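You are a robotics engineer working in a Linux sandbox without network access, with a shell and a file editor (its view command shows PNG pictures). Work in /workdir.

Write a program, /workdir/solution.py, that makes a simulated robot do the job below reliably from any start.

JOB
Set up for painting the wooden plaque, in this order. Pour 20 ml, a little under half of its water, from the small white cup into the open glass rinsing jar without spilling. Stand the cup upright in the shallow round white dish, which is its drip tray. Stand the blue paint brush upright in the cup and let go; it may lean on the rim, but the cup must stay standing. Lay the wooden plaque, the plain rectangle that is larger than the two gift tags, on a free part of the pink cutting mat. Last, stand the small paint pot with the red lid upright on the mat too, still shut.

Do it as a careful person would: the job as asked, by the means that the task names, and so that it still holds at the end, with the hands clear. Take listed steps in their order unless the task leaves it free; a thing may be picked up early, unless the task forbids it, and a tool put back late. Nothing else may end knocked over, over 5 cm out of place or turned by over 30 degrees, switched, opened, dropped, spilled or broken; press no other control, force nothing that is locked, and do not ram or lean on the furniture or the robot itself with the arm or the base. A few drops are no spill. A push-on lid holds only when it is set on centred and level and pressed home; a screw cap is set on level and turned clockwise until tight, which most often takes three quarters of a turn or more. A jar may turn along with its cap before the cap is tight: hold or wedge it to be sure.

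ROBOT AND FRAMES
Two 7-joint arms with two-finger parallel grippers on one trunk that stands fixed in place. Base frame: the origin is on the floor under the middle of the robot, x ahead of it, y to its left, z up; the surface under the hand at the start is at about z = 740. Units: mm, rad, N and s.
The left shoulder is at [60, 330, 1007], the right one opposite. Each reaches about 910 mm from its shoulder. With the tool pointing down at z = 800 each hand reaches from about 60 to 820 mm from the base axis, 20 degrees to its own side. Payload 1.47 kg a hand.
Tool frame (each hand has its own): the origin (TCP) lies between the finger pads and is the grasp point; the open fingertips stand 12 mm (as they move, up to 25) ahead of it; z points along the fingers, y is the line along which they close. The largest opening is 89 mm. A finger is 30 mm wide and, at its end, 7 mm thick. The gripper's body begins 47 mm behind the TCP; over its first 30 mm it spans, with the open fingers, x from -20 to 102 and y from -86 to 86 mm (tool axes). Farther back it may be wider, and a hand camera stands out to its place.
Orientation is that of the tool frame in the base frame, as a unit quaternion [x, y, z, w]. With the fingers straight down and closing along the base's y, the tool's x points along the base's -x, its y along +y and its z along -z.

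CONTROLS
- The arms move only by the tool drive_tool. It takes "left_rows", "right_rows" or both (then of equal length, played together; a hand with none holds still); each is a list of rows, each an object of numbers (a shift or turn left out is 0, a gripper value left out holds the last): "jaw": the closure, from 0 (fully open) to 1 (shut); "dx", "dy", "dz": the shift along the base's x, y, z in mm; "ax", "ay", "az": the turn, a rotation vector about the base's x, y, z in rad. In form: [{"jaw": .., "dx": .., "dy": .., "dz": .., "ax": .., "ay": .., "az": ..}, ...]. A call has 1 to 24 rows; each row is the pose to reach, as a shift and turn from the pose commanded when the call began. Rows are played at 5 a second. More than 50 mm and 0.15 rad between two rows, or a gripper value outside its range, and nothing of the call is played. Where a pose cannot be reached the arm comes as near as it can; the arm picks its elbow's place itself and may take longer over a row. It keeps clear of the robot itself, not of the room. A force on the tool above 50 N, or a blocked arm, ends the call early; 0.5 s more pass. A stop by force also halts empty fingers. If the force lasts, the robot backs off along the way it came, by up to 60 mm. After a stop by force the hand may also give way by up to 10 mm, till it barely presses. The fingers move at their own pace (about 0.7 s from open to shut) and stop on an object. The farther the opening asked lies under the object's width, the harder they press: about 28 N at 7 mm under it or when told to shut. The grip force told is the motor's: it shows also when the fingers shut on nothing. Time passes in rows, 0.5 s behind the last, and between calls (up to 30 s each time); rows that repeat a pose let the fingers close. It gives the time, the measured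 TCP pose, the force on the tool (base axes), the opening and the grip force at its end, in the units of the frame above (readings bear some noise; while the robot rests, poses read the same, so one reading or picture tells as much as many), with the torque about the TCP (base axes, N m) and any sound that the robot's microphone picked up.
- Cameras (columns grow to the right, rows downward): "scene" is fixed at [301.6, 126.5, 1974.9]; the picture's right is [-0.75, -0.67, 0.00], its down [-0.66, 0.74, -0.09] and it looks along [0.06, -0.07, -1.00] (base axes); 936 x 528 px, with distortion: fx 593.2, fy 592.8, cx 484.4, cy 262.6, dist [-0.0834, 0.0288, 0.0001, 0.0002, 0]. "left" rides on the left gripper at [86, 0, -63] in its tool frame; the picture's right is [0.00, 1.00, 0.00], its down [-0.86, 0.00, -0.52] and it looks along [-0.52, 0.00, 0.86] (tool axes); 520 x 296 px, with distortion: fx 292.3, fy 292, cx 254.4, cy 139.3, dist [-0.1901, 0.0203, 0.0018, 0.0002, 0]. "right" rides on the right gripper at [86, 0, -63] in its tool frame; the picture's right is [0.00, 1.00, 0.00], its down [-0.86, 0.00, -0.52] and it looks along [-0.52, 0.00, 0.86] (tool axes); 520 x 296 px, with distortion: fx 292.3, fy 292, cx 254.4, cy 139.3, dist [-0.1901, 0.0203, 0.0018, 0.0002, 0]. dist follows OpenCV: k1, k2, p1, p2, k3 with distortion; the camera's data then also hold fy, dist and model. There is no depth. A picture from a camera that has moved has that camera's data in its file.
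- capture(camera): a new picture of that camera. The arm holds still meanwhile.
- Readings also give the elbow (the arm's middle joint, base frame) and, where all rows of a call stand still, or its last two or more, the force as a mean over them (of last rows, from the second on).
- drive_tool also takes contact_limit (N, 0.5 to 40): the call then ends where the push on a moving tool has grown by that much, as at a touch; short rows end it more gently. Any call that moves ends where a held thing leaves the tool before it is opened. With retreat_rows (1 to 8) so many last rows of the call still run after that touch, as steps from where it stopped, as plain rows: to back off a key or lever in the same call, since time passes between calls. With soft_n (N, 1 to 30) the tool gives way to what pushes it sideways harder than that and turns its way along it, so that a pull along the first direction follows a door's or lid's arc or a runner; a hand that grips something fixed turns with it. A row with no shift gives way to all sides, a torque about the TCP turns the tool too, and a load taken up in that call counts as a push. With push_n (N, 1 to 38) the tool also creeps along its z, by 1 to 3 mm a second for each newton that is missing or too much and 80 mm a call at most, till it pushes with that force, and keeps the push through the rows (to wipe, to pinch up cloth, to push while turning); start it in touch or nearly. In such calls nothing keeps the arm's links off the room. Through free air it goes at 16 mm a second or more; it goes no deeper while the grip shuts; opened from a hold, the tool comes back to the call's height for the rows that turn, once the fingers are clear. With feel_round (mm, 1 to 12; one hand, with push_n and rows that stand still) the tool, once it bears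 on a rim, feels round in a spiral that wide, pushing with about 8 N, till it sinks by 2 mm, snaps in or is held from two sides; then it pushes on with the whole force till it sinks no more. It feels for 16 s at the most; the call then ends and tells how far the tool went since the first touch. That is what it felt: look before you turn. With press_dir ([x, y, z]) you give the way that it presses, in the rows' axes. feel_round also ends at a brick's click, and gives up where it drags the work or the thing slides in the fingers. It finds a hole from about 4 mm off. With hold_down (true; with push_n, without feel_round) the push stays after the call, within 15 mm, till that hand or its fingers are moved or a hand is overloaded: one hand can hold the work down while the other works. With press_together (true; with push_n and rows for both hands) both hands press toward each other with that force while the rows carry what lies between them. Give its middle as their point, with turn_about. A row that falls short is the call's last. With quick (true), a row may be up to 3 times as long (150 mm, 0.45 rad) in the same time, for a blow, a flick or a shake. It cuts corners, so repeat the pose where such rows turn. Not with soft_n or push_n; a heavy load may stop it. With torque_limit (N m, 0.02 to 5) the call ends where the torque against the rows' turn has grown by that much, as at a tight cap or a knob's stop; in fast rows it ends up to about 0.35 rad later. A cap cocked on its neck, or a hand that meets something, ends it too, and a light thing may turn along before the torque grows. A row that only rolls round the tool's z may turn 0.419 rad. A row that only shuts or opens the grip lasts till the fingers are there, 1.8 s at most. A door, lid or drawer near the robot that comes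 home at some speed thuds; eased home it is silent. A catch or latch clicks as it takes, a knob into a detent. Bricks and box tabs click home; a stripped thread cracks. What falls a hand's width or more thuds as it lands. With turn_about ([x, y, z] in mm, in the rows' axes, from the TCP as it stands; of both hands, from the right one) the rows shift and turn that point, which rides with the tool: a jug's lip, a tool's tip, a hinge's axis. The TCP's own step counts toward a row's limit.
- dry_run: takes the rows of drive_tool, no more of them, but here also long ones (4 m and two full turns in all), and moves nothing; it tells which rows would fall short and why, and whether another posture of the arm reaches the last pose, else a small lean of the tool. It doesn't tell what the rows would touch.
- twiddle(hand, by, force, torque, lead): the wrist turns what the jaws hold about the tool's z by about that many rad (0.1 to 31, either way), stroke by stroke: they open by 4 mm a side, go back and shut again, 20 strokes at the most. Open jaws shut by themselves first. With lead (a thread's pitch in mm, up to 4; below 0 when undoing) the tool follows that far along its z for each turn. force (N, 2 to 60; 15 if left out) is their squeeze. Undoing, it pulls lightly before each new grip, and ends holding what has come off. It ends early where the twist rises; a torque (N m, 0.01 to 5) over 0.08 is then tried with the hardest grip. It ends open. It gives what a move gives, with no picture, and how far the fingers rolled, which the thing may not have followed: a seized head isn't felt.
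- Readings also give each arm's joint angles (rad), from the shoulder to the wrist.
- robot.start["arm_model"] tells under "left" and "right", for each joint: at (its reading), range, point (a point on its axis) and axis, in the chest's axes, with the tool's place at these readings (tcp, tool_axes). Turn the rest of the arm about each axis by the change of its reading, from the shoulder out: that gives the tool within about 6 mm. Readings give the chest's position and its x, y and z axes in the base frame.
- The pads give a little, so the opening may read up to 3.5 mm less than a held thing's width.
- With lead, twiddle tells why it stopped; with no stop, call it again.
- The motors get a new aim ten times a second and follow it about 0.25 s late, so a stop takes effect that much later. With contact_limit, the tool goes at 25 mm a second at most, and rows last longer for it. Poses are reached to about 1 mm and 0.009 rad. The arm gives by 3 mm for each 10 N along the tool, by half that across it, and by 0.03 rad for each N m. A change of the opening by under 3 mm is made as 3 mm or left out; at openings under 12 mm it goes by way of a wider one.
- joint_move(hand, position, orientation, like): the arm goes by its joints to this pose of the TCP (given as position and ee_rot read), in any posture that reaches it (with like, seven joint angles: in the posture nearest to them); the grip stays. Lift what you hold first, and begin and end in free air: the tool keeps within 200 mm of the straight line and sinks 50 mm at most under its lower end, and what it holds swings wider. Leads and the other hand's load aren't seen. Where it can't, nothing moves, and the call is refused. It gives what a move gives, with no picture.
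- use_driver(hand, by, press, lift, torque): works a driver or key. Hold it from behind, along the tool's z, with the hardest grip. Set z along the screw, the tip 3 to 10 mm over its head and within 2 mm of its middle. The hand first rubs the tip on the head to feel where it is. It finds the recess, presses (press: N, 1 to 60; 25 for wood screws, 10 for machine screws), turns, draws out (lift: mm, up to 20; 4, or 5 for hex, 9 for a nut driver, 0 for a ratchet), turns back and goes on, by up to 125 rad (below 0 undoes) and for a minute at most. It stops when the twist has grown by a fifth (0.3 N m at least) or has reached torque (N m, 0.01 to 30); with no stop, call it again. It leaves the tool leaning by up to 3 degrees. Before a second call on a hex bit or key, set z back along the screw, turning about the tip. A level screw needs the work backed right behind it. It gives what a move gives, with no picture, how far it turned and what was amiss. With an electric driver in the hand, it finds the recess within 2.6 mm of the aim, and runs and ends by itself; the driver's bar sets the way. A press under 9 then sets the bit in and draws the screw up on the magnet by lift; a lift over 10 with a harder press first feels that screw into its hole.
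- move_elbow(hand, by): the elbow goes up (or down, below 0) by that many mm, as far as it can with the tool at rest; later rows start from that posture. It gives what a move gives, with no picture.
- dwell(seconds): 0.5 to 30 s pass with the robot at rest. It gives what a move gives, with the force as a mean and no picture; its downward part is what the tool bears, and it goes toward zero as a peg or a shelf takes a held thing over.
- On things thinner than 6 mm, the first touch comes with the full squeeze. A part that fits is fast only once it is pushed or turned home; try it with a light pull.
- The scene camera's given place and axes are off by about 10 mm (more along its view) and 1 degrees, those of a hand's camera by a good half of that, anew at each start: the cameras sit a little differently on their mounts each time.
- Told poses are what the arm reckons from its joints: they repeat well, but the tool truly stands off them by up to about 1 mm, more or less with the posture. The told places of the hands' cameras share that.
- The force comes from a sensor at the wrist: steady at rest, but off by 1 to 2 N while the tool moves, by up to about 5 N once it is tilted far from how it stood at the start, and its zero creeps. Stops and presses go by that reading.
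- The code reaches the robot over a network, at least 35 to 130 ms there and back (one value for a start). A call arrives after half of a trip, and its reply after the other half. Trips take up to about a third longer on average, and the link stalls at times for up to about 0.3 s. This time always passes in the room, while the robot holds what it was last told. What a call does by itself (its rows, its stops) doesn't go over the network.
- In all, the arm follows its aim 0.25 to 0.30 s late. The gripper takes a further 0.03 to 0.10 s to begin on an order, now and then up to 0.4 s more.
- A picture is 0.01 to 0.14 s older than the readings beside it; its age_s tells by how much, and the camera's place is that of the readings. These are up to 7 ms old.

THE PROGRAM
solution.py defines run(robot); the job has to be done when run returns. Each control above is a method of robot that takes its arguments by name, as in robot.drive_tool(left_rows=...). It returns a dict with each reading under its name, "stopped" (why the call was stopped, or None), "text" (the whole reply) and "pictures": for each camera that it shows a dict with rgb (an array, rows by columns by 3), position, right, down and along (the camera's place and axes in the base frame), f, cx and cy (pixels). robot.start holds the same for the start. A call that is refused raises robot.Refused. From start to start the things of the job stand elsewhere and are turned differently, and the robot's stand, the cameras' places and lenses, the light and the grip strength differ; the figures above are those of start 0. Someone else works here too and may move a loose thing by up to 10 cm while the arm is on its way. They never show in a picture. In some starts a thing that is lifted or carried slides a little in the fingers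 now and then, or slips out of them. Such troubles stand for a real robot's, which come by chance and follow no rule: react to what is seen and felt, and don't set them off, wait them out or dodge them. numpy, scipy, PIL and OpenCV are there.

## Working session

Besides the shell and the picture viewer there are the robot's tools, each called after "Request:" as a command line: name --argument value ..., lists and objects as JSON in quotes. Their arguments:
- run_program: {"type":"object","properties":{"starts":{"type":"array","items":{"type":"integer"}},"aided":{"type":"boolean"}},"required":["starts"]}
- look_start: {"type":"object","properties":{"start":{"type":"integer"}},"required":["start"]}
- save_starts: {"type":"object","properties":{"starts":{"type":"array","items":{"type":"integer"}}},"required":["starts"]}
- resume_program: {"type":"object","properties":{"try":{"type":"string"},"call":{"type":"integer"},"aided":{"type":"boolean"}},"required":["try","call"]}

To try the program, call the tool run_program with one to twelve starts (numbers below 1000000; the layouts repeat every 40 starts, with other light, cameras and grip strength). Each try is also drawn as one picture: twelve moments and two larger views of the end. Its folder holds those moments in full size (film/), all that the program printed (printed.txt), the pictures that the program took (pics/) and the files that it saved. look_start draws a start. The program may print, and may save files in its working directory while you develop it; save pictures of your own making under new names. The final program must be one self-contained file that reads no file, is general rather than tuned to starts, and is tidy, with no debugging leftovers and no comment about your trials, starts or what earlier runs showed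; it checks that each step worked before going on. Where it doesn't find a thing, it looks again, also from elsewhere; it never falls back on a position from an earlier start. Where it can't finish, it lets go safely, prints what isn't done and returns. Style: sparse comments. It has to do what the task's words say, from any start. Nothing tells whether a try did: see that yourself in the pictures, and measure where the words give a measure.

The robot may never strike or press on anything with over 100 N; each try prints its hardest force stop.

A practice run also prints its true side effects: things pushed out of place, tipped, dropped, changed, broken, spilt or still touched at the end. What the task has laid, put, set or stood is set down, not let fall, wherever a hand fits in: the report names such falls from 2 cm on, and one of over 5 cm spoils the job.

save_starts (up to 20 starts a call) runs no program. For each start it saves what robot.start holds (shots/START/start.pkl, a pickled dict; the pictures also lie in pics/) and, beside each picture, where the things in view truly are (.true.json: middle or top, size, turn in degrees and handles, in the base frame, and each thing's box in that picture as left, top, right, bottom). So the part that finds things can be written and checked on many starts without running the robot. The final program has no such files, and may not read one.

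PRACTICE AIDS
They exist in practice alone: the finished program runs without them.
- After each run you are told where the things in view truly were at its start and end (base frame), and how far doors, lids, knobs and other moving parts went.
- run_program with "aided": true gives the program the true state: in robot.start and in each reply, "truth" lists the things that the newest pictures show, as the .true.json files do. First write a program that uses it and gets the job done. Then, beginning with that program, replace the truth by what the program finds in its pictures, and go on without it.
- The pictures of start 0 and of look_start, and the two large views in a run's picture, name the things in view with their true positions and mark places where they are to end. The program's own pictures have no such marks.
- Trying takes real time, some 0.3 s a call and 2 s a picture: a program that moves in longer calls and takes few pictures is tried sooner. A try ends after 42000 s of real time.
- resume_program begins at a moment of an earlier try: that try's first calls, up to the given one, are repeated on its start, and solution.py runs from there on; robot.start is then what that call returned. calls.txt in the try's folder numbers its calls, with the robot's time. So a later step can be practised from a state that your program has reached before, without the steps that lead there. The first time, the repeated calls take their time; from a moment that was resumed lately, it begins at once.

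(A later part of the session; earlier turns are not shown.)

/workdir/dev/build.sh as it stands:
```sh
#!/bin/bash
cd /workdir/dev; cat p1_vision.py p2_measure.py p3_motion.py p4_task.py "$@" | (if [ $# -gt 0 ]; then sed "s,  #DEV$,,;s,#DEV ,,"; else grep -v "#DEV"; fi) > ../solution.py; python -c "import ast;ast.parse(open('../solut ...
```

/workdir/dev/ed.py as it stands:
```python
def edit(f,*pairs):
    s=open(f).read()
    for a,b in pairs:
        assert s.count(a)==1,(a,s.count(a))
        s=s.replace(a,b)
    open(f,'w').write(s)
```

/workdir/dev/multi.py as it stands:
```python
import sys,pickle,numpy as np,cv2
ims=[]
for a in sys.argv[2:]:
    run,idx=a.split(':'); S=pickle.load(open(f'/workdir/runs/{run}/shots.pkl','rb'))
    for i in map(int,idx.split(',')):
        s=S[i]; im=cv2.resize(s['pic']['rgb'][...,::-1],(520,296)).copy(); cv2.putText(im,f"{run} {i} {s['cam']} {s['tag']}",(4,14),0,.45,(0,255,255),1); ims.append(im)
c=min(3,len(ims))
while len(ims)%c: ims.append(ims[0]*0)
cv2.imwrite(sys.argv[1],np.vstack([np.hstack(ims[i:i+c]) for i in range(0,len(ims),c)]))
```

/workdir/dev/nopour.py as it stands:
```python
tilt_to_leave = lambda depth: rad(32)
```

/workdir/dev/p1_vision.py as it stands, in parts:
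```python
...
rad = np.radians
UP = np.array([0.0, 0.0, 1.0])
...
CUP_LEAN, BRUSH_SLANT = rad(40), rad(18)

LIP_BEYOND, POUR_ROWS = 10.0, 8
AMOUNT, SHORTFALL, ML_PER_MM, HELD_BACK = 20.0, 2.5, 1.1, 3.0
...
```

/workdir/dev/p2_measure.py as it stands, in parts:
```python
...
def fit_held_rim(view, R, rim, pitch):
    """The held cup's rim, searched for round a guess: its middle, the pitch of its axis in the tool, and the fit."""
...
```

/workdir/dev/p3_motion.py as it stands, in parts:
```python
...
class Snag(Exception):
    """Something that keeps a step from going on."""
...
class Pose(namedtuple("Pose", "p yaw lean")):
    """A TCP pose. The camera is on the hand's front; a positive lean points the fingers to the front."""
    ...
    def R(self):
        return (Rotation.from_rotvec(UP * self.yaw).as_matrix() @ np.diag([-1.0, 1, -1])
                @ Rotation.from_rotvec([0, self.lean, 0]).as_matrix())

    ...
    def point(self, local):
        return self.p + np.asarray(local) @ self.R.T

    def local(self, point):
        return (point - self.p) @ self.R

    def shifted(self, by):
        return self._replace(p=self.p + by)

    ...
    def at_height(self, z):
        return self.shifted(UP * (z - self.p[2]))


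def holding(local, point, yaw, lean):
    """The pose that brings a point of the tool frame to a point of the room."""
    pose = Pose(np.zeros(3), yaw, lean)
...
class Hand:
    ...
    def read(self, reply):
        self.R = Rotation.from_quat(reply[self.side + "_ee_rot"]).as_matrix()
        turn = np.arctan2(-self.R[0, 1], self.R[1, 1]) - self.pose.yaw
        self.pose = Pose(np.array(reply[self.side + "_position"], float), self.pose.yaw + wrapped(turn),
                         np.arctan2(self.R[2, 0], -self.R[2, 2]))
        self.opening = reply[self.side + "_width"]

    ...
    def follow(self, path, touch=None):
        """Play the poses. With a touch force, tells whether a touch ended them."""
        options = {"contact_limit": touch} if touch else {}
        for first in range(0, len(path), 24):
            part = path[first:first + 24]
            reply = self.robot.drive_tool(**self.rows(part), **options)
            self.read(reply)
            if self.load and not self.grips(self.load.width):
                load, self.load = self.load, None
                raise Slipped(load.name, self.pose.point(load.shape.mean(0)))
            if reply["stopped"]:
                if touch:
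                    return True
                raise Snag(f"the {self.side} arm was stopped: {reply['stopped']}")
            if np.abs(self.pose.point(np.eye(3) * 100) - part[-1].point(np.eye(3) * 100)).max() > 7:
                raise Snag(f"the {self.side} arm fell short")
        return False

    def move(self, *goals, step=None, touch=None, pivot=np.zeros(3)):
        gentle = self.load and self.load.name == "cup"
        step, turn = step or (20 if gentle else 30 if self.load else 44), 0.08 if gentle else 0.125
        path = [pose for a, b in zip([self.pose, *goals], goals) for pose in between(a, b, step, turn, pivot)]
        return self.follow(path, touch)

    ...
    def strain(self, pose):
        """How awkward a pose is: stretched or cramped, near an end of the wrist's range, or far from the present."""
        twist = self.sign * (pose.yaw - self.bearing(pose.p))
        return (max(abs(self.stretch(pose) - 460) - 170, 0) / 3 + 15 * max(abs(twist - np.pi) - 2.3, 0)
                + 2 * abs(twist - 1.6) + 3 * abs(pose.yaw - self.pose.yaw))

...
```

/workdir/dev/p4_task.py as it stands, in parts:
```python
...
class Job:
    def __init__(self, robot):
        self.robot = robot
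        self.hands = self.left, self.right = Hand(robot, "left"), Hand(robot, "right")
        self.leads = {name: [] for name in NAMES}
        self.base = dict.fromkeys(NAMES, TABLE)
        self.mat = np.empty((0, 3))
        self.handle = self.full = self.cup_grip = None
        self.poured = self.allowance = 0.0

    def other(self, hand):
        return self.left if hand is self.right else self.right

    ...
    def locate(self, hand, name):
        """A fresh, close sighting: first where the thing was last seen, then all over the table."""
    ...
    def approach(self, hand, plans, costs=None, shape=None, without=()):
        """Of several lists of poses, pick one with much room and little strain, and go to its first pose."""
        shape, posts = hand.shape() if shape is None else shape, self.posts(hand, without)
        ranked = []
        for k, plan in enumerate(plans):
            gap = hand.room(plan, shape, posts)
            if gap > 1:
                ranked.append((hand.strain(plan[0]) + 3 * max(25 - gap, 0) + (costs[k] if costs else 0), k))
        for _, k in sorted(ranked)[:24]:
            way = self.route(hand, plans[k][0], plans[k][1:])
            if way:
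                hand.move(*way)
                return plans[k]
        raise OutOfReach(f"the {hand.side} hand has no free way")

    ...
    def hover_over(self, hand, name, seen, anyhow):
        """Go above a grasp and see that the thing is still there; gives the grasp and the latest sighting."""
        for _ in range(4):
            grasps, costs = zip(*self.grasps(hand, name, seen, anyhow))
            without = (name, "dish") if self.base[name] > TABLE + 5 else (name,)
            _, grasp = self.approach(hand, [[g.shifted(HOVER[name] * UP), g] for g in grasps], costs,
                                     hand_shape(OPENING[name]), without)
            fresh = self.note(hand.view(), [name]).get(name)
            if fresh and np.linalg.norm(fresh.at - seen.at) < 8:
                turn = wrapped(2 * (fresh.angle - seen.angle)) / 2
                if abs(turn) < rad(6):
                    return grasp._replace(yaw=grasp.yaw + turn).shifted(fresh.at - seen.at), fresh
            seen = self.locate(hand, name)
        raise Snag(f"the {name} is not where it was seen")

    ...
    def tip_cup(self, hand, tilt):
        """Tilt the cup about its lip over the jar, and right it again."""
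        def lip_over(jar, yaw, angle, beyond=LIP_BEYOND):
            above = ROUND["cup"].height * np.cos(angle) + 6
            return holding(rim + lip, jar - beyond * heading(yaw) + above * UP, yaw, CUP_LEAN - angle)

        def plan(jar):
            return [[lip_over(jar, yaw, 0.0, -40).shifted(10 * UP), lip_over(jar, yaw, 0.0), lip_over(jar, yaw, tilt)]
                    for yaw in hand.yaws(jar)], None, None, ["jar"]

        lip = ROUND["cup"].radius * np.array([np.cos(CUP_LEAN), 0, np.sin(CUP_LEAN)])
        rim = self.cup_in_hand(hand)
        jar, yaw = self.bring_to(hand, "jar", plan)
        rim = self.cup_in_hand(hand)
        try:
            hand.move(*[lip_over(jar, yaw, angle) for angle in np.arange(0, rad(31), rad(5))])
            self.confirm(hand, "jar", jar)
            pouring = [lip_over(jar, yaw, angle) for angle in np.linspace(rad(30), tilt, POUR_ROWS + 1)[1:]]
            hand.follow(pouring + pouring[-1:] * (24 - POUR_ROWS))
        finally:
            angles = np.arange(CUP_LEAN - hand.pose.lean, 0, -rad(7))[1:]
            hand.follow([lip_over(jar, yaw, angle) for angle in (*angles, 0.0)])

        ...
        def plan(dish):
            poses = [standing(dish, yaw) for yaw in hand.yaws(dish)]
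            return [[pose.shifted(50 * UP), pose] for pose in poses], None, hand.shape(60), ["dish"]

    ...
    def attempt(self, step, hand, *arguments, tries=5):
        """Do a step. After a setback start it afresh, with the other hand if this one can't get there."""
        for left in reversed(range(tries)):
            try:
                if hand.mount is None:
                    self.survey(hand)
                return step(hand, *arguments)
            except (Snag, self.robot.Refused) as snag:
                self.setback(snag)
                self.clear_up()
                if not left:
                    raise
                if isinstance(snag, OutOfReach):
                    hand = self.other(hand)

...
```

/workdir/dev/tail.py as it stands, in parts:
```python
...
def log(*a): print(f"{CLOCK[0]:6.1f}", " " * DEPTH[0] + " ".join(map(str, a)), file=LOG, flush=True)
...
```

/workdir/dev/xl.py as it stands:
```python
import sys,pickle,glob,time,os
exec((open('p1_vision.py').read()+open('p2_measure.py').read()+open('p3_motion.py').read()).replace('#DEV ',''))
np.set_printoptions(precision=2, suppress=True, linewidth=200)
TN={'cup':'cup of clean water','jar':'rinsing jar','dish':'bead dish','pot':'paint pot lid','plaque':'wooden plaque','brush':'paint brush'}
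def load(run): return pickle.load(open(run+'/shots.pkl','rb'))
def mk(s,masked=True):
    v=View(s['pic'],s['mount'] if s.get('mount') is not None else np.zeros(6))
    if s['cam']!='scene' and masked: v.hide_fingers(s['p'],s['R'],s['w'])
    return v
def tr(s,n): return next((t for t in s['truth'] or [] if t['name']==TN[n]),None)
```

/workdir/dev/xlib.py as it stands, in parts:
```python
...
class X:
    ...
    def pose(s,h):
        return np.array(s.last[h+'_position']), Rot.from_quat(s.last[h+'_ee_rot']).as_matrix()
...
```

Request:
run_program --starts '[0,1,2,16,17,18,19]' --aided true

```text
start 0: the program ran to its end; ended at 280 s after 213 calls; force stops 0; side effects: none; picture: runs/022_start0/film.png
truly, at the start (base frame, mm): cup of clean water middle [316.0, -384.0, 770.0], turned 141.0 degrees; rinsing jar middle [350.0, -24.0, 782.0], turned 100.0 degrees; bead dish middle [520.0, -200.0, 752.0], turned -90.0 degrees; paint brush middle [360.0, 177.0, 745.0], turned -148.0 degrees; water cup top [316.0, -384.0, 744.0], turned 141.0 degrees; wooden plaque middle [391.0, 422.0, 743.0], turned 37.0 degrees; pink cutting mat top [750.0, 300.0, 742.0], turned -90.0 degrees; paint pot middle [510.0, 0.0, 760.0], turned -90.0 degrees; paint pot lid middle [510.0, 0.0, 776.0], turned -90.0 degrees; wooden gift tag middle [615.0, -200.0, 741.0], turned -96.0 degrees; wooden gift tag middle [610.0, -295.0, 741.0], turned -85.0 degrees; paper folding stick middle [635.0, -75.0, 743.0], turned -4.0 degrees; paper strip middle [650.0, 36.0, 740.0], its own corners [[552.0, 72.0, 740.0], [745.0, -10.0, 740.0], [749.0, -1.0, 740.0], [556.0, 81.0, 740.0]], 100% lying open; glue stick cap middle [755.0, -65.0, 816.0], turned -90.0 degrees
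truly, at the end (base frame, mm): cup of clean water middle [521.0, -201.0, 778.0], turned 141.0 degrees; rinsing jar middle [350.0, -24.0, 782.0], turned 100.0 degrees; bead dish middle [520.0, -200.0, 752.0], turned -90.0 degrees; paint brush middle [543.0, -213.0, 836.0], turned 151.0 degrees; water cup top [521.0, -201.0, 752.0], turned 141.0 degrees; wooden plaque middle [670.0, 140.0, 745.0], turned 0.0 degrees; pink cutting mat top [750.0, 300.0, 742.0], turned -90.0 degrees; paint pot middle [637.0, 420.0, 762.0], turned -90.0 degrees
truly, parts that move: punch drawer slides from 0 (shut) to 92 (open) mm: 0 at the start, 0 to 0 on the way, 0 at the end; circle punch ram slides from 0 (shut) to 4 (open) mm: -0 at the start, -0 to -0 on the way, -0 at the end
Done; about 21.7 ml poured.

start 1: the program ran to its end; ended at 279 s after 213 calls; force stops 0; side effects: none; picture: runs/022_start1/film.png
truly, at the start (base frame, mm): cup of clean water middle [392.0, -383.0, 770.0], turned -157.0 degrees; rinsing jar middle [266.0, -26.0, 782.0], turned 114.0 degrees; bead dish middle [457.0, -273.0, 752.0], turned -91.0 degrees; paint brush middle [396.0, 71.0, 745.0], turned 5.0 degrees; water cup top [392.0, -383.0, 744.0], turned -157.0 degrees; wooden plaque middle [468.0, 259.0, 743.0], turned 154.0 degrees; pink cutting mat top [700.0, 300.0, 742.0], turned -90.0 degrees; paint pot middle [460.0, 0.0, 760.0], turned -90.0 degrees; paint pot lid middle [460.0, 0.0, 776.0], turned -90.0 degrees; wooden gift tag middle [565.0, -200.0, 741.0], turned -96.0 degrees; paper strip middle [600.0, 36.0, 740.0], its own corners [[502.0, 72.0, 740.0], [695.0, -10.0, 740.0], [699.0, -1.0, 740.0], [506.0, 81.0, 740.0]], 100% lying open; wooden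 gift tag middle [560.0, -295.0, 741.0], turned -85.0 degrees; paper folding stick middle [585.0, -75.0, 743.0], turned -4.0 degrees; glue stick cap middle [705.0, -65.0, 816.0], turned -90.0 degrees; glue stick middle [705.0, -65.0, 778.0], turned -90.0 degrees; eraser middle [700.0, -140.0, 745.0], turned -22.0 degrees
truly, at the end (base frame, mm): cup of clean water middle [457.0, -275.0, 778.0], turned -141.0 degrees; rinsing jar middle [266.0, -26.0, 782.0], turned 114.0 degrees; bead dish middle [457.0, -273.0, 752.0], turned -91.0 degrees; paint brush middle [433.0, -282.0, 835.0], turned 16.0 degrees; water cup top [457.0, -275.0, 752.0], turned -141.0 degrees; wooden plaque middle [619.0, 139.0, 745.0], turned 180.0 degrees; pink cutting mat top [700.0, 300.0, 742.0], turned -90.0 degrees; paint pot middle [585.0, 417.0, 762.0], turned -90.0 degrees; paint pot lid middle [585.0, 417.0, 778.0], turned -90.0 degrees
truly, parts that move: punch drawer slides from 0 (shut) to 92 (open) mm: 0 at the start, 0 to 0 on the way, 0 at the end; circle punch ram slides from 0 (shut) to 4 (open) mm: -0 at the start, -0 to -0 on the way, -0 at the end
Done; about 18.7 ml poured.

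start 2: the program ran to its end; ended at 328 s after 277 calls; force stops 0; side effects: none; picture: runs/022_start2/film.png
truly, at the start (base frame, mm): cup of clean water middle [372.0, -347.0, 770.0], turned 160.0 degrees; rinsing jar middle [247.0, -26.0, 782.0], turned -59.0 degrees; bead dish middle [332.0, -225.0, 752.0], turned 136.0 degrees; paint brush middle [218.0, 167.0, 745.0], turned 84.0 degrees; water cup top [372.0, -347.0, 744.0], turned 160.0 degrees; wooden plaque middle [320.0, 115.0, 743.0], turned -120.0 degrees; pink cutting mat top [650.0, 350.0, 742.0], turned -90.0 degrees; paint pot middle [410.0, 50.0, 760.0], turned -90.0 degrees; paint pot lid middle [410.0, 50.0, 776.0], turned -90.0 degrees; wooden gift tag middle [510.0, -245.0, 741.0], turned -85.0 degrees; wooden gift tag middle [515.0, -150.0, 741.0], turned -96.0 degrees; paper strip middle [550.0, 86.0, 740.0], its own corners [[452.0, 122.0, 740.0], [645.0, 40.0, 740.0], [649.0, 49.0, 740.0], [456.0, 131.0, 740.0]], 100% lying open; green-backed scouring sponge middle [630.0, -375.0, 756.0]; paper folding stick middle [535.0, -25.0, 743.0], turned -4.0 degrees; glue stick cap middle [655.0, -15.0, 816.0], turned -90.0 degrees
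truly, at the end (base frame, mm): cup of clean water middle [331.0, -223.0, 778.0], turned 171.0 degrees; rinsing jar middle [247.0, -26.0, 782.0], turned -59.0 degrees; bead dish middle [332.0, -225.0, 752.0], turned 136.0 degrees; paint brush middle [332.0, -249.0, 835.0], turned 93.0 degrees; water cup top [331.0, -223.0, 752.0], turned 171.0 degrees; wooden plaque middle [648.0, 188.0, 745.0], turned 0.0 degrees; pink cutting mat top [650.0, 350.0, 742.0], turned -90.0 degrees; paint pot middle [547.0, 203.0, 762.0], turned -90.0 degrees
truly, parts that move: corner rounder button slides from 0 (shut) to 8 (open) mm: -0 at the start, -0 to -0 on the way, -0 at the end
Setback: the cup shifted in the fingers
Setback: the plaque slipped out of the fingers
Done; about 21.9 ml poured.

start 16: the program ran to its end; ended at 286 s after 217 calls; force stops 0; side effects: none; picture: runs/022_start16/film.png
truly, at the start (base frame, mm): cup of clean water middle [394.0, -418.0, 770.0], turned 82.0 degrees; rinsing jar middle [314.0, -122.0, 782.0], turned -20.0 degrees; bead dish middle [470.0, -200.0, 752.0], turned -90.0 degrees; paint brush middle [322.0, 219.0, 745.0], turned -9.0 degrees; water cup top [394.0, -418.0, 744.0], turned 82.0 degrees; wooden plaque middle [471.0, 238.0, 743.0], turned -108.0 degrees; pink cutting mat top [700.0, 300.0, 742.0], turned -90.0 degrees; paint pot middle [460.0, 0.0, 760.0], turned -90.0 degrees; paint pot lid middle [460.0, 0.0, 776.0], turned -90.0 degrees; wooden gift tag middle [565.0, -200.0, 741.0], turned -96.0 degrees; paper folding stick middle [585.0, -75.0, 743.0], turned -4.0 degrees
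truly, at the end (base frame, mm): cup of clean water middle [470.0, -201.0, 778.0], turned 82.0 degrees; rinsing jar middle [314.0, -122.0, 782.0], turned -20.0 degrees; bead dish middle [470.0, -200.0, 752.0], turned -90.0 degrees; paint brush middle [446.0, -194.0, 836.0], turned -14.0 degrees; water cup top [470.0, -201.0, 752.0], turned 82.0 degrees; wooden plaque middle [619.0, 140.0, 745.0], turned 0.0 degrees; pink cutting mat top [700.0, 300.0, 742.0], turned -90.0 degrees; paint pot middle [583.0, 351.0, 762.0], turned -90.0 degrees
truly, parts that move: corner rounder button slides from 0 (shut) to 8 (open) mm: -0 at the start, -0 to -0 on the way, -0 at the end; punch drawer slides from 0 (shut) to 92 (open) mm: 0 at the start, 0 to 0 on the way, 0 at the end; circle punch ram slides from 0 (shut) to 4 (open) mm: -0 at the start, -0 to -0 on the way, -0 at the end; embosser upper die slides from 0 (shut) to 4 (open) mm: -0 at the start, -0 to -0 on the way, -0 at the end
Done; about 21.3 ml poured.

start 17: the program ran to its end; ended at 408 s after 318 calls; force stops 0; side effects: none; picture: runs/022_start17/film.png
truly, at the start (base frame, mm): cup of clean water middle [279.0, -331.0, 770.0], turned -140.0 degrees; rinsing jar middle [269.0, -41.0, 782.0], turned -111.0 degrees; bead dish middle [397.0, -84.0, 752.0], turned 99.0 degrees; paint brush middle [299.0, 118.0, 745.0], turned -25.0 degrees; water cup top [279.0, -331.0, 744.0], turned -140.0 degrees; wooden plaque middle [294.0, 346.0, 743.0], turned 65.0 degrees; pink cutting mat top [700.0, 350.0, 742.0], turned -90.0 degrees; paint pot middle [460.0, 50.0, 760.0], turned -90.0 degrees; paint pot lid middle [460.0, 50.0, 776.0], turned -90.0 degrees; wooden gift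 tag middle [565.0, -150.0, 741.0], turned -96.0 degrees; paper folding stick middle [585.0, -25.0, 743.0], turned -4.0 degrees; wooden gift tag middle [560.0, -245.0, 741.0], turned -85.0 degrees; glue stick cap middle [705.0, -15.0, 816.0], turned -90.0 degrees
truly, at the end (base frame, mm): cup of clean water middle [397.0, -84.0, 778.0], turned -139.0 degrees; rinsing jar middle [269.0, -41.0, 782.0], turned -111.0 degrees; bead dish middle [397.0, -84.0, 752.0], turned 99.0 degrees; paint brush middle [372.0, -79.0, 835.0], turned -13.0 degrees; water cup top [397.0, -84.0, 752.0], turned -139.0 degrees; wooden plaque middle [618.0, 189.0, 745.0], turned -180.0 degrees; pink cutting mat top [700.0, 350.0, 742.0], turned -90.0 degrees; paint pot middle [585.0, 465.0, 762.0], turned -90.0 degrees; paint pot lid middle [585.0, 465.0, 778.0], turned -90.0 degrees
truly, parts that move: punch drawer slides from 0 (shut) to 92 (open) mm: 0 at the start, 0 to 0 on the way, 0 at the end; circle punch ram slides from 0 (shut) to 4 (open) mm: -0 at the start, -0 to -0 on the way, -0 at the end
Setback: the brush slipped out of the fingers
Setback: the fingertips did not find the table beside the brush
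Setback: the plaque slipped out of the fingers
Setback: the plaque slipped out of the fingers
Done; about 20.8 ml poured.

start 18: the program ran to its end; ended at 482 s after 324 calls; force stops 0; side effects: none; picture: runs/022_start18/film.png
truly, at the start (base frame, mm): cup of clean water middle [215.0, -49.0, 770.0], turned -7.0 degrees; rinsing jar middle [239.0, -236.0, 782.0], turned -32.0 degrees; bead dish middle [420.0, -200.0, 752.0], turned -90.0 degrees; paint brush middle [284.0, 51.0, 745.0], turned 157.0 degrees; water cup top [215.0, -49.0, 744.0], turned -7.0 degrees; wooden plaque middle [234.0, 245.0, 743.0], turned 157.0 degrees; pink cutting mat top [650.0, 300.0, 742.0], turned -90.0 degrees; paint pot middle [410.0, 0.0, 760.0], turned -90.0 degrees; paint pot lid middle [410.0, 0.0, 776.0], turned -90.0 degrees; wooden gift tag middle [515.0, -200.0, 741.0], turned -96.0 degrees; wooden gift tag middle [510.0, -295.0, 741.0], turned -85.0 degrees; paper folding stick middle [535.0, -75.0, 743.0], turned -4.0 degrees; glue stick cap middle [655.0, -65.0, 816.0], turned -90.0 degrees
truly, at the end (base frame, mm): cup of clean water middle [420.0, -200.0, 778.0], turned -7.0 degrees; rinsing jar middle [239.0, -236.0, 782.0], turned -32.0 degrees; bead dish middle [420.0, -200.0, 752.0], turned -90.0 degrees; paint brush middle [443.0, -210.0, 836.0], turned 153.0 degrees; water cup top [420.0, -200.0, 752.0], turned -7.0 degrees; wooden plaque middle [234.0, 245.0, 743.0], turned 157.0 degrees; pink cutting mat top [650.0, 300.0, 742.0], turned -90.0 degrees; paint pot middle [410.0, 0.0, 760.0], turned -90.0 degrees; perforated card middle [545.0, 735.0, 742.0], its own corners [[467.0, 832.0, 740.0], [474.0, 633.0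, 740.0], [623.0, 638.0, 740.0], [616.0, 837.0, 740.0]], 100% lying open
Setback: the plaque is not where it was seen
Setback: the plaque is not where it was seen
Setback: the plaque is not where it was seen
Setback: the plaque is not where it was seen
Setback: the plaque is not where it was seen
Not done: laying the plaque on the mat, standing the pot on the mat, checking that it all holds

start 19: the program ran to its end; ended at 284 s after 214 calls; force stops 0; side effects: none; picture: runs/022_start19/film.png
truly, at the start (base frame, mm): cup of clean water middle [282.0, -367.0, 770.0], turned 162.0 degrees; rinsing jar middle [255.0, -191.0, 782.0], turned 73.0 degrees; bead dish middle [404.0, -295.0, 752.0], turned -129.0 degrees; paint brush middle [261.0, 135.0, 745.0], turned -108.0 degrees; water cup top [282.0, -367.0, 744.0], turned 162.0 degrees; wooden plaque middle [352.0, 315.0, 743.0], turned -179.0 degrees; pink cutting mat top [650.0, 300.0, 742.0], turned -90.0 degrees; paint pot middle [410.0, 0.0, 760.0], turned -90.0 degrees; paint pot lid middle [410.0, 0.0, 776.0], turned -90.0 degrees; wooden gift tag middle [510.0, -295.0, 741.0], turned -85.0 degrees; wooden gift tag middle [515.0, -200.0, 741.0], turned -96.0 degrees; paper folding stick middle [535.0, -75.0, 743.0], turned -4.0 degrees; glue stick cap middle [655.0, -65.0, 816.0], turned -90.0 degrees; paper strip middle [550.0, 36.0, 740.0], its own corners [[452.0, 72.0, 740.0], [645.0, -10.0, 740.0], [649.0, -1.0, 740.0], [456.0, 81.0, 740.0]], 100% lying open; eraser middle [650.0, -140.0, 745.0], turned -22.0 degrees; green-backed scouring sponge middle [630.0, -425.0, 756.0]
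truly, at the end (base frame, mm): cup of clean water middle [404.0, -296.0, 778.0], turned 173.0 degrees; rinsing jar middle [255.0, -191.0, 782.0], turned 73.0 degrees; bead dish middle [404.0, -295.0, 752.0], turned -129.0 degrees; paint brush middle [423.0, -314.0, 836.0], turned 136.0 degrees; wooden plaque middle [567.0, 140.0, 745.0], turned -180.0 degrees; pink cutting mat top [650.0, 300.0, 742.0], turned -90.0 degrees; paint pot middle [666.0, 144.0, 762.0], turned -59.0 degrees; perforated card middle [545.0, 735.0, 742.0], its own corners [[467.0, 832.0, 740.0], [474.0, 632.0, 740.0], [624.0, 638.0, 740.0], [617.0, 837.0, 740.0]], 100% lying open
truly, parts that move: corner rounder button slides from 0 (shut) to 8 (open) mm: -0 at the start, -0 to -0 on the way, -0 at the end
Done; about 22.3 ml poured.
```

```bash
cd /workdir/runs; n=$(grep -n "> put_on_mat" 022_start18/log.txt | head -1 | cut -d: -f1); sed -n "$((n+8)),+36p" 022_start18/log.txt | cut -c1-170 | grep -v "drive"; grep -n "!!" -B12 022_start17/log.txt | sed -n '/take( R brush/,$p' | grep -A14 "> take( R brush" | tail -16 | cut -c1-170 | sed 's/ j \[[^]]*\]//'; grep "paint brush@" 022_start17/log.txt | cut -c1-120
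```

```text
 174.9   pic 39 left
 174.9  spots_on_mat( L plaque) = [8..[62.65 [538. 136. 742.] 1.57]]
 174.9  > locate( L plaque)
 180.7   approach = [<[247 253 883] y30 l20>]
 180.7   pic 40 left
 180.7   note( ) = {plaque:S([233.7 245.  746. ] a157 s1.00)}
 180.7  < locate = S([233.7 245.  746. ] a157 s1.00)
 180.7  > take( L plaque S([233.7 245.  746. ] a157 s1.00))
 186.2   approach = [<[225 249 849] y157 l-20> <[225 249 759] y157 l-20>]
 186.2   pic 41 left
 186.2   note(  [plaque]) = {}
 186.2   > locate( L plaque)
 191.1    approach = [<[246 253 883] y30 l20>]
 191.1    pic 42 left
 191.1    note( ) = {plaque:S([233.5 245.  746. ] a157 s1.00)}
 191.1   < locate = S([233.5 245.  746. ] a157 s1.00)
 196.7   approach = [<[225 249 849] y157 l-20> <[225 249 759] y157 l-20>]
 196.7   pic 43 left
 196.7   note(  [plaque]) = {}
 196.7   > locate( L plaque)
 201.8    approach = [<[246 253 883] y30 l20>]
 201.8    pic 44 left
 201.8    note( ) = {plaque:S([233.7 245.2 746. ] a157 s1.00)}
 201.8   < locate = S([233.7 245.2 746. ] a157 s1.00)
 207.2   approach = [<[225 249 849] y157 l-20> <[225 249 759] y157 l-20>]
 207.2   pic 45 left
 207.2   note(  [plaque]) = {}
 207.2   > locate( L plaque)
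 212.2    approach = [<[246 253 883] y30 l20>]
 212.2    pic 46 left
 148.2   pic 32 right paint brush@[299. 117. 775.] tilt0 yaw-24.0 rel[-8.2  0.1 25. ]
 165.2   pic 33 right paint brush@[267. 129. 745.] tilt3 yaw-21.0
 196.5   pic 35 right paint brush@[324. 129. 745.] tilt99 yaw-28.0
 214.6   pic 38 right paint brush@[323. 129. 775.] tilt99 yaw-28.0 rel[-8.9  0.1 23.8]
 218.5   pic 39 right paint brush@[ 379. -119.  911.] tilt92 yaw-13.0 rel[-9.1  0.6 24.2]
 223.2   pic 41 right paint brush@[378. -80. 843.] tilt92 yaw-12.0 rel[-10.2  -0.5  24.1]
 229.8   pic 42 right paint brush@[372. -79. 835.] tilt93 yaw-13.0
```

```bash
cd /workdir/dev; python multi.py /tmp/m.png 022_start18:40,41 022_start19:44 022_start17:33,34,35
```

```text
(no output)
```

View /tmp/m.png

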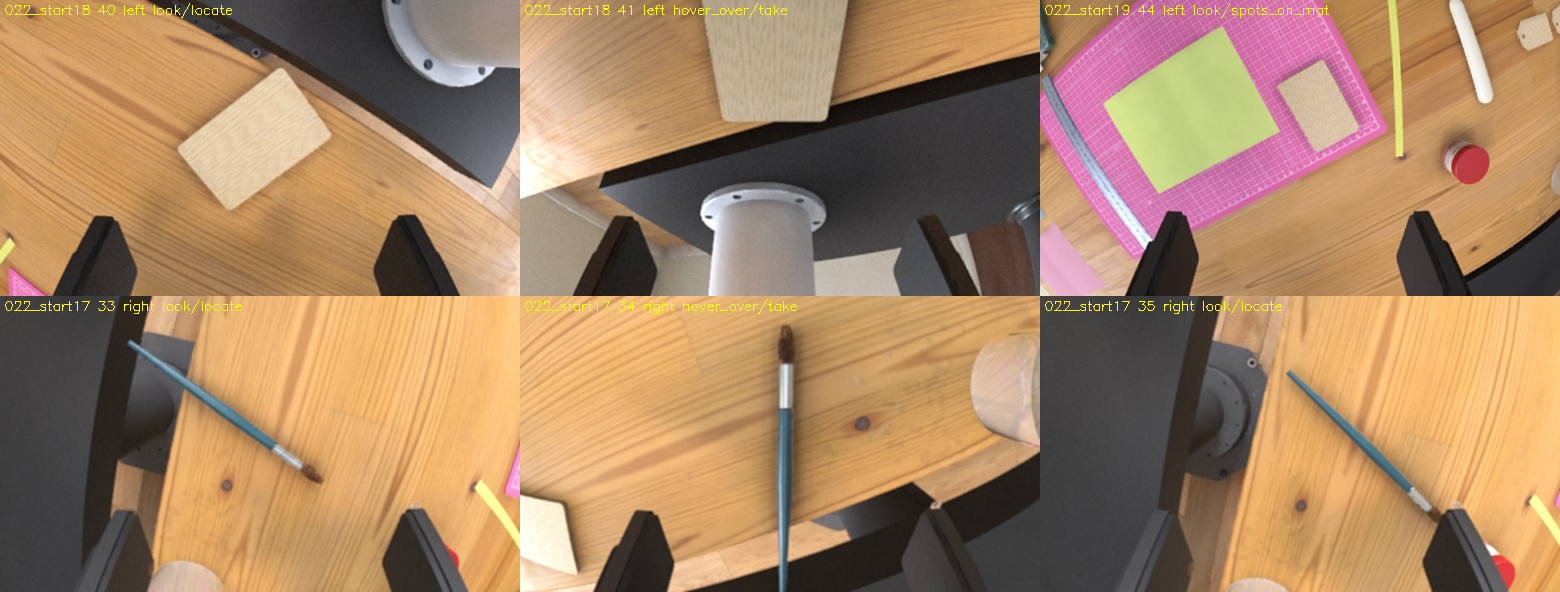

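```bash
cd /workdir/dev; python - <<'E'
from ed import edit
edit('p3_motion.py',
('''        return self.shifted(UP * (z - self.p[2]))
''','''        return self.shifted(UP * (z - self.p[2]))

    def gap_to(self, other):
        return np.abs(self.point(np.eye(3) * 100) - other.point(np.eye(3) * 100)).max()
'''),
("if np.abs(self.pose.point(np.eye(3) * 100) - part[-1].point(np.eye(3) * 100)).max() > 7:","if self.pose.gap_to(part[-1]) > 7:"))
edit('p4_task.py',
('''        self.mat = np.empty((0, 3))
''','''        self.mat, self.tried = np.empty((0, 3)), []
'''),
('''        """Of several lists of poses, pick one with much room and little strain, and go to its first pose."""''',
 '''        """Of several lists of poses, pick a roomy, easy and little tried one, and go to its first pose."""'''),
('''                ranked.append((hand.strain(plan[0]) + 3 * max(25 - gap, 0) + (costs[k] if costs else 0), k))
''','''                tries = sum(plan[0].gap_to(pose) < 12 for pose in self.tried)
                ranked.append((hand.strain(plan[0]) + 3 * max(25 - gap, 0) + 10 * tries + (costs[k] if costs else 0), k))
'''),
('''                hand.move(*way)
                return plans[k]''','''                self.tried.append(plans[k][0])
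                hand.move(*way)
                return plans[k]'''),
('''        for left in reversed(range(tries)):''','''        self.tried = []
        for left in reversed(range(tries)):'''),
('''gives the grasp and the latest sighting."""
        for _ in range(4):''','''gives the grasp and the latest sighting."""
        seen_twice = False
        for _ in range(4):'''),
('''            seen = self.locate(hand, name)
        raise Snag(f"the {name} is not where it was seen")''','''            if seen_twice and not fresh:
                return grasp, seen
            before, seen = seen, self.locate(hand, name)
            seen_twice = np.linalg.norm(seen.at - before.at) < 4
        raise Snag(f"the {name} is not where it was seen")'''))
E
cat > pours.py <<'E'
import re,sys,glob,numpy as np
for d in sorted(glob.glob(sys.argv[1])):
    L=open(d+'/log.txt').read().split('\n'); dep=[]; rec=None; out=[]
    for i,l in enumerate(L):
        m=re.search(r'water_depth = ([\d.]+)',l)
        if m:
            dep.append(float(m[1]))
            if rec and 'end' in rec and len(dep)==rec['n']+2:
                print(d[-11:],f"grasp {rec['g']:.2f} want {rec['want']:.1f} end {rec['end']:.2f} tilt {rec['g']-rec['end']:.2f} pitch {rec['p']}  depth {np.mean(dep[rec['n']-2:rec['n']]):.2f} -> {np.mean(dep[-2:]):.2f} yaw {rec['yaw']}"); rec=None
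        if '< take' in l and ' w 4' in L[i-1] or '< take' in l and ' w 39' in L[i-1]: rec=dict(g=float(re.search(r' l(-?[\d.]+)',L[i-1])[1]),n=len(dep),p=[])
        if rec:
            if 'tilt_to' in l: rec['want']=np.degrees(float(l.split('=')[1]))
            if 'fit_held_rim' in l: rec['p'].append(l.split()[-2])
            if 'approach' in l and 'want' in rec and 'yaw' not in rec: rec['yaw']=re.search(r' y(-?\d+)',l)[1]
            m=re.search(r'drive R 24 .* l(-[\d.]+)',l)
            if m and 'end' not in rec: rec['end']=float(m[1])
E
python pours.py '../runs/022*'
```

```text
/022_start0 grasp 40.15 want 64.7 end -25.01 tilt 65.16 pitch ['0.70', '0.70', '0.69', '0.67', '0.67']  depth 16.27 -> 36.02 yaw -75
/022_start1 grasp 40.01 want 64.7 end -24.71 tilt 64.72 pitch ['0.69', '0.69', '0.68', '0.68', '0.67']  depth 16.08 -> 33.03 yaw -60
022_start16 grasp 40.44 want 64.7 end -24.97 tilt 65.41 pitch ['0.69', '0.69', '0.72', '0.71', '0.65']  depth 16.14 -> 35.47 yaw -75
022_start17 grasp 39.81 want 64.7 end -24.90 tilt 64.71 pitch ['0.67', '0.65', '0.69', '0.66', '0.65']  depth 16.22 -> 35.11 yaw -60
022_start18 grasp 39.54 want 64.7 end -24.64 tilt 64.18 pitch ['0.68', '0.67', '0.71', '0.68', '0.67']  depth 16.09 -> 35.35 yaw -45
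022_start19 grasp 40.20 want 64.7 end -24.63 tilt 64.83 pitch ['0.73', '0.73', '0.70', '0.69', '0.67']  depth 16.11 -> 36.34 yaw -60
```

```bash
cd /workdir/runs; for d in 00[89]* 01* 020* 022*; do if grep -q "tilt_to" $d/log.txt 2>/dev/null; then echo $d $(grep -o "water_depth = [0-9.]*\|tilt_to_leave = [0-9.]*" $d/log.txt | sed 's/water_depth = //; s/tilt_to_leave = /T/') "|" $(grep -A12 "confirm( R jar" $d/log.txt | grep -B1 "drive R 24" | grep -v "^--" | awk '{print $1}' | head -2) $(grep "drive R 24" $d/log.txt | grep "l-2\|j " | awk '$1>90 && $1<135' | tail -1| grep -o "j \[.*\]"); fi; done | sort -t_ -k2,2V -k1,1
```

```text
010_start0 16.20 16.11 T0.56 16.35 16.13 | j [ 1.5 -0.2 -0.8 2.5 -0.1 0.7 -0.8]
018_start0 16.27 15.99 T1.10 31.68 31.36 | 100.2 105.7 j [ 0.8 0.1 0.1 2.2 -0.4 1.1 -0.7]
022_start0 16.31 16.23 T1.13 36.14 35.89 | 99.3 104.8 j [ 0.8 0.1 0.2 2.2 -0.4 1.1 -0.7]
022_start1 16.14 16.01 T1.13 33.17 32.90 | 99.3 104.9 j [ 0.4 -0.1 0.7 2.4 -0.4 1.1 -0.8]
018_start1 16.15 15.93 T1.10 32.13 31.82 | 97.2 102.7 j [ 0.4 -0.1 0.7 2.4 -0.3 1. -0.8]
022_start2 16.23 16.22 T1.13 16.32 16.16 T1.13 36.13 36.09 | 127.7 133.2 j [ 0.4 -0.1 0.7 2.4 -0.3 1.1 -0.7]
018_start2 16.39 16.27 T1.11 32.10 32.18 | 96.5 102.0 j [ 0.5 -0.1 0.7 2.4 -0.3 1.1 -0.8]
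019_start3 16.15 15.96 T1.14 35.40 35.25 | 99.4 104.9 j [ 0.2 -0.5 0.6 2.8 -0.3 0.7 -1.4]
019_start4 15.92 16.17 T1.14 33.79 33.45 | 102.7 108.2 j [ 0.1 0.2 -0.6 2.2 0.5 1.5 -2.8]
019_start5 16.24 16.40 T1.14 35.93 35.69 | 100.6 106.1 j [-0. -0.5 0.8 2.7 -0.1 1. -1.1]
019_start6 16.39 16.35 T1.14 36.55 36.48 | 102.2 107.8 j [-0.2 0.6 -0.5 1.8 0.6 1.5 -2.8]
020_start7 16.15 16.06 T1.13 33.61 32.94 | 101.6 107.1 j [ 0. -0.3 0.9 2.5 -0.1 1. -0.9]
019_start8 15.94 15.94 T1.14 15.89 15.89 T1.14 34.53 34.44 | 133.3 138.8
020_start9 16.03 15.88 T1.13 33.54 33.19 | 99.5 104.9 j [ 1. 0.5 0.2 1.7 -0.3 1.4 -0.5]
019_start10 16.17 16.27 T1.14 34.60 34.42 | 102.7 108.4 j [ 1.1 -1.4 -0.5 3.2 -0.9 1.7 -1. ]
020_start11 16.23 15.96 T1.13 32.63 32.33 | 106.0 111.6 j [ 0.1 -0.9 0.6 3. 0.1 1. -1.4]
020_start12 15.99 15.98 T1.13 31.84 31.74 T1.17 36.09 35.88 | 101.9 107.5 j [-0.1 0. -0.4 2.3 0.5 1.3 -2.6]
020_start13 16.32 16.34 T1.14 34.45 34.89 | 103.6 109.3 j [ 0.8 0.1 0.3 2.2 -0.5 1.1 -0.8]
020_start14 16.24 16.07 T1.13 34.43 34.22 | 102.5 108.1 j [ 0.3 -0.9 0.9 2.9 0.3 1. -1.6]
020_start15 16.15 15.76 T1.13 17.63 17.51 T1.13 35.86 35.91 | 133.1 139.8
022_start16 16.20 16.08 T1.13 35.57 35.36 | 100.4 106.0 j [ 0.1 -0.2 0.7 2.5 -0.3 1. -0.8]
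022_start17 16.22 16.22 T1.13 34.95 35.26 | 98.5 104.0 j [ 0.6 -0.1 0.5 2.4 -0.4 1.1 -0.8]
022_start18 16.10 16.07 T1.13 35.20 35.50 | 97.4 104.2 j [ 1.4 -1.1 -0.6 3. -0.9 1.5 -0.9]
022_start19 16.19 16.03 T1.13 36.16 36.53 | 100.1 105.7 j [ 0.4 -0.7 0.5 2.9 -0.1 1. -1.2]
```

```bash
cd /workdir/dev; cat cuponly.py; cat > b3.py <<'E'
exec(open('xl.py').read())
S=load('../runs/022_start1')
for s in S:
    t=tr(s,'cup')
    if t and t['tilt']>10: print(t); print([x for x in s['truth'] if 'water' in x['name'] and x is not t]); break
import re
for run in sorted(glob.glob('../runs/019*')+glob.glob('../runs/020*')+glob.glob('../runs/022*')):
    S=load(run); dep=re.findall(r'water_depth = ([\d.]+)',open(run+'/log.txt').read())
    k=next(i for i,s in enumerate(S) if tr(s,'cup') and tr(s,'cup')['tilt']>10)
    s=S[k]; pose=Pose(*s['pose']); R=s['R']
    v=mk(s,False); rim,p,sh=fit_held_rim(v,R,s['p']+R@[17.5,0,-15],CUP_LEAN)
    print(run[-11:],dep[-1] if '12' not in run[-2:] else dep[3],'tilt',tr(s,'cup')['tilt'],'lean %.2f'%np.degrees(pose.lean),'roll %.2f'%np.degrees(R[2,1]),'rim',pose.local(rim),'pitch %.1f'%np.degrees(p), 'w',s['w'])
E
python b3.py | sort -k2,2n
```

```text
Job.stand_brush = lambda self, hand: None
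Job.put_on_mat = lambda self, hand, name: None
SHORTFALL = 12
[{'name': 'water cup', 'top': [284.0, -58.0, 845.0], 'size': [26.0, 26.0], 'yaw': -143.0}]
{'name': 'cup of clean water', 'centre': [278.0, -46.0, 867.0], 'size': [40.0, 40.0, 60.0], 'yaw': -143.0, 'tilt': 30, 'foot_top_z': [830.0, 905.0]}
020_start12 31.74 tilt 30 lean 9.66 roll -0.02 rim [ 17.02   0.35 -14.24] pitch 38.5 w 39.2
020_start11 32.33 tilt 30 lean 9.89 roll 0.08 rim [ 17.32   0.59 -13.8 ] pitch 41.9 w 39.9
/022_start1 32.90 tilt 30 lean 9.87 roll -0.12 rim [ 17.53   2.97 -14.58] pitch 39.4 w 39.7
/020_start7 32.94 tilt 30 lean 9.80 roll 0.16 rim [ 16.81   1.56 -13.89] pitch 40.3 w 39.6
/020_start9 33.19 tilt 30 lean 10.12 roll 0.18 rim [ 17.35   1.59 -13.91] pitch 40.9 w 39.7
/019_start4 33.45 tilt 30 lean 9.99 roll 0.30 rim [ 16.59   1.37 -14.9 ] pitch 38.3 w 39.2
020_start14 34.22 tilt 30 lean 10.12 roll 0.13 rim [ 17.67   1.93 -13.75] pitch 39.9 w 40.0
019_start10 34.42 tilt 30 lean 9.86 roll -0.14 rim [ 17.2   -0.1  -14.85] pitch 37.3 w 40.0
/019_start8 34.44 tilt 30 lean 9.92 roll 0.24 rim [ 17.88   1.31 -15.05] pitch 45.8 w 39.6
020_start13 34.89 tilt 30 lean 9.88 roll 0.11 rim [ 17.58   1.68 -13.78] pitch 39.5 w 40.1
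/019_start3 35.25 tilt 30 lean 10.02 roll 0.19 rim [ 16.27   0.1  -13.74] pitch 38.2 w 40.0
022_start17 35.26 tilt 30 lean 9.46 roll 0.09 rim [ 16.61   2.01 -13.8 ] pitch 39.3 w 39.1
022_start16 35.36 tilt 30 lean 9.96 roll 0.14 rim [ 16.36   0.31 -13.87] pitch 37.7 w 39.2
022_start18 35.50 tilt 30 lean 9.97 roll 0.07 rim [ 16.94   1.9  -13.8 ] pitch 37.4 w 39.9
/019_start5 35.69 tilt 30 lean 9.89 roll 0.07 rim [ 17.48   0.79 -13.08] pitch 38.8 w 39.9
/022_start0 35.89 tilt 30 lean 9.84 roll -0.18 rim [ 16.76   0.65 -14.52] pitch 40.5 w 40.0
020_start15 35.91 tilt 29 lean 10.22 roll -0.01 rim [ 18.63   0.36 -16.16] pitch 35.9 w 39.1
/022_start2 36.09 tilt 30 lean 9.70 roll -0.17 rim [ 17.29   1.39 -14.94] pitch 38.5 w 38.7
/019_start6 36.48 tilt 30 lean 10.05 roll 0.09 rim [ 17.34   0.58 -14.48] pitch 40.4 w 39.6
022_start19 36.53 tilt 30 lean 9.94 roll 0.19 rim [ 16.47   1.13 -14.93] pitch 39.2 w 39.1
```

```bash
cd /workdir/dev; cat > cuponly.py <<'E'


Job.stand_brush = Job.review = lambda self, hand: None
Job.put_on_mat = lambda self, hand, name: None
SHORTFALL = 12
_survey = Job.survey
Job.survey = lambda self, hand: _survey(self, hand) if hand is self.right else setattr(hand, "mount", np.zeros(6))
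E
python - <<'E'
from ed import edit
edit('p4_task.py',
('''            pouring = [lip_over(jar, yaw, angle) for angle in np.linspace(rad(30), tilt, POUR_ROWS + 1)[1:]]
            hand.follow(pouring + pouring[-1:] * (24 - POUR_ROWS))
''','''            hand.follow([lip_over(jar, yaw, angle) for angle in np.interp(POUR_RAMP, (0, 1), (rad(30), tilt))])
            self.robot.dwell(seconds=POUR_HOLD)
'''))
edit('p1_vision.py',("LIP_BEYOND, POUR_ROWS = 10.0, 8","LIP_BEYOND, POUR_HOLD = 10.0, 5.0\nPOUR_RAMP = (1 - np.cos(np.linspace(0, np.pi, 15)[1:])) / 2"))
E
./build.sh cuponly.py tail.py
```

```text
(no output)
```

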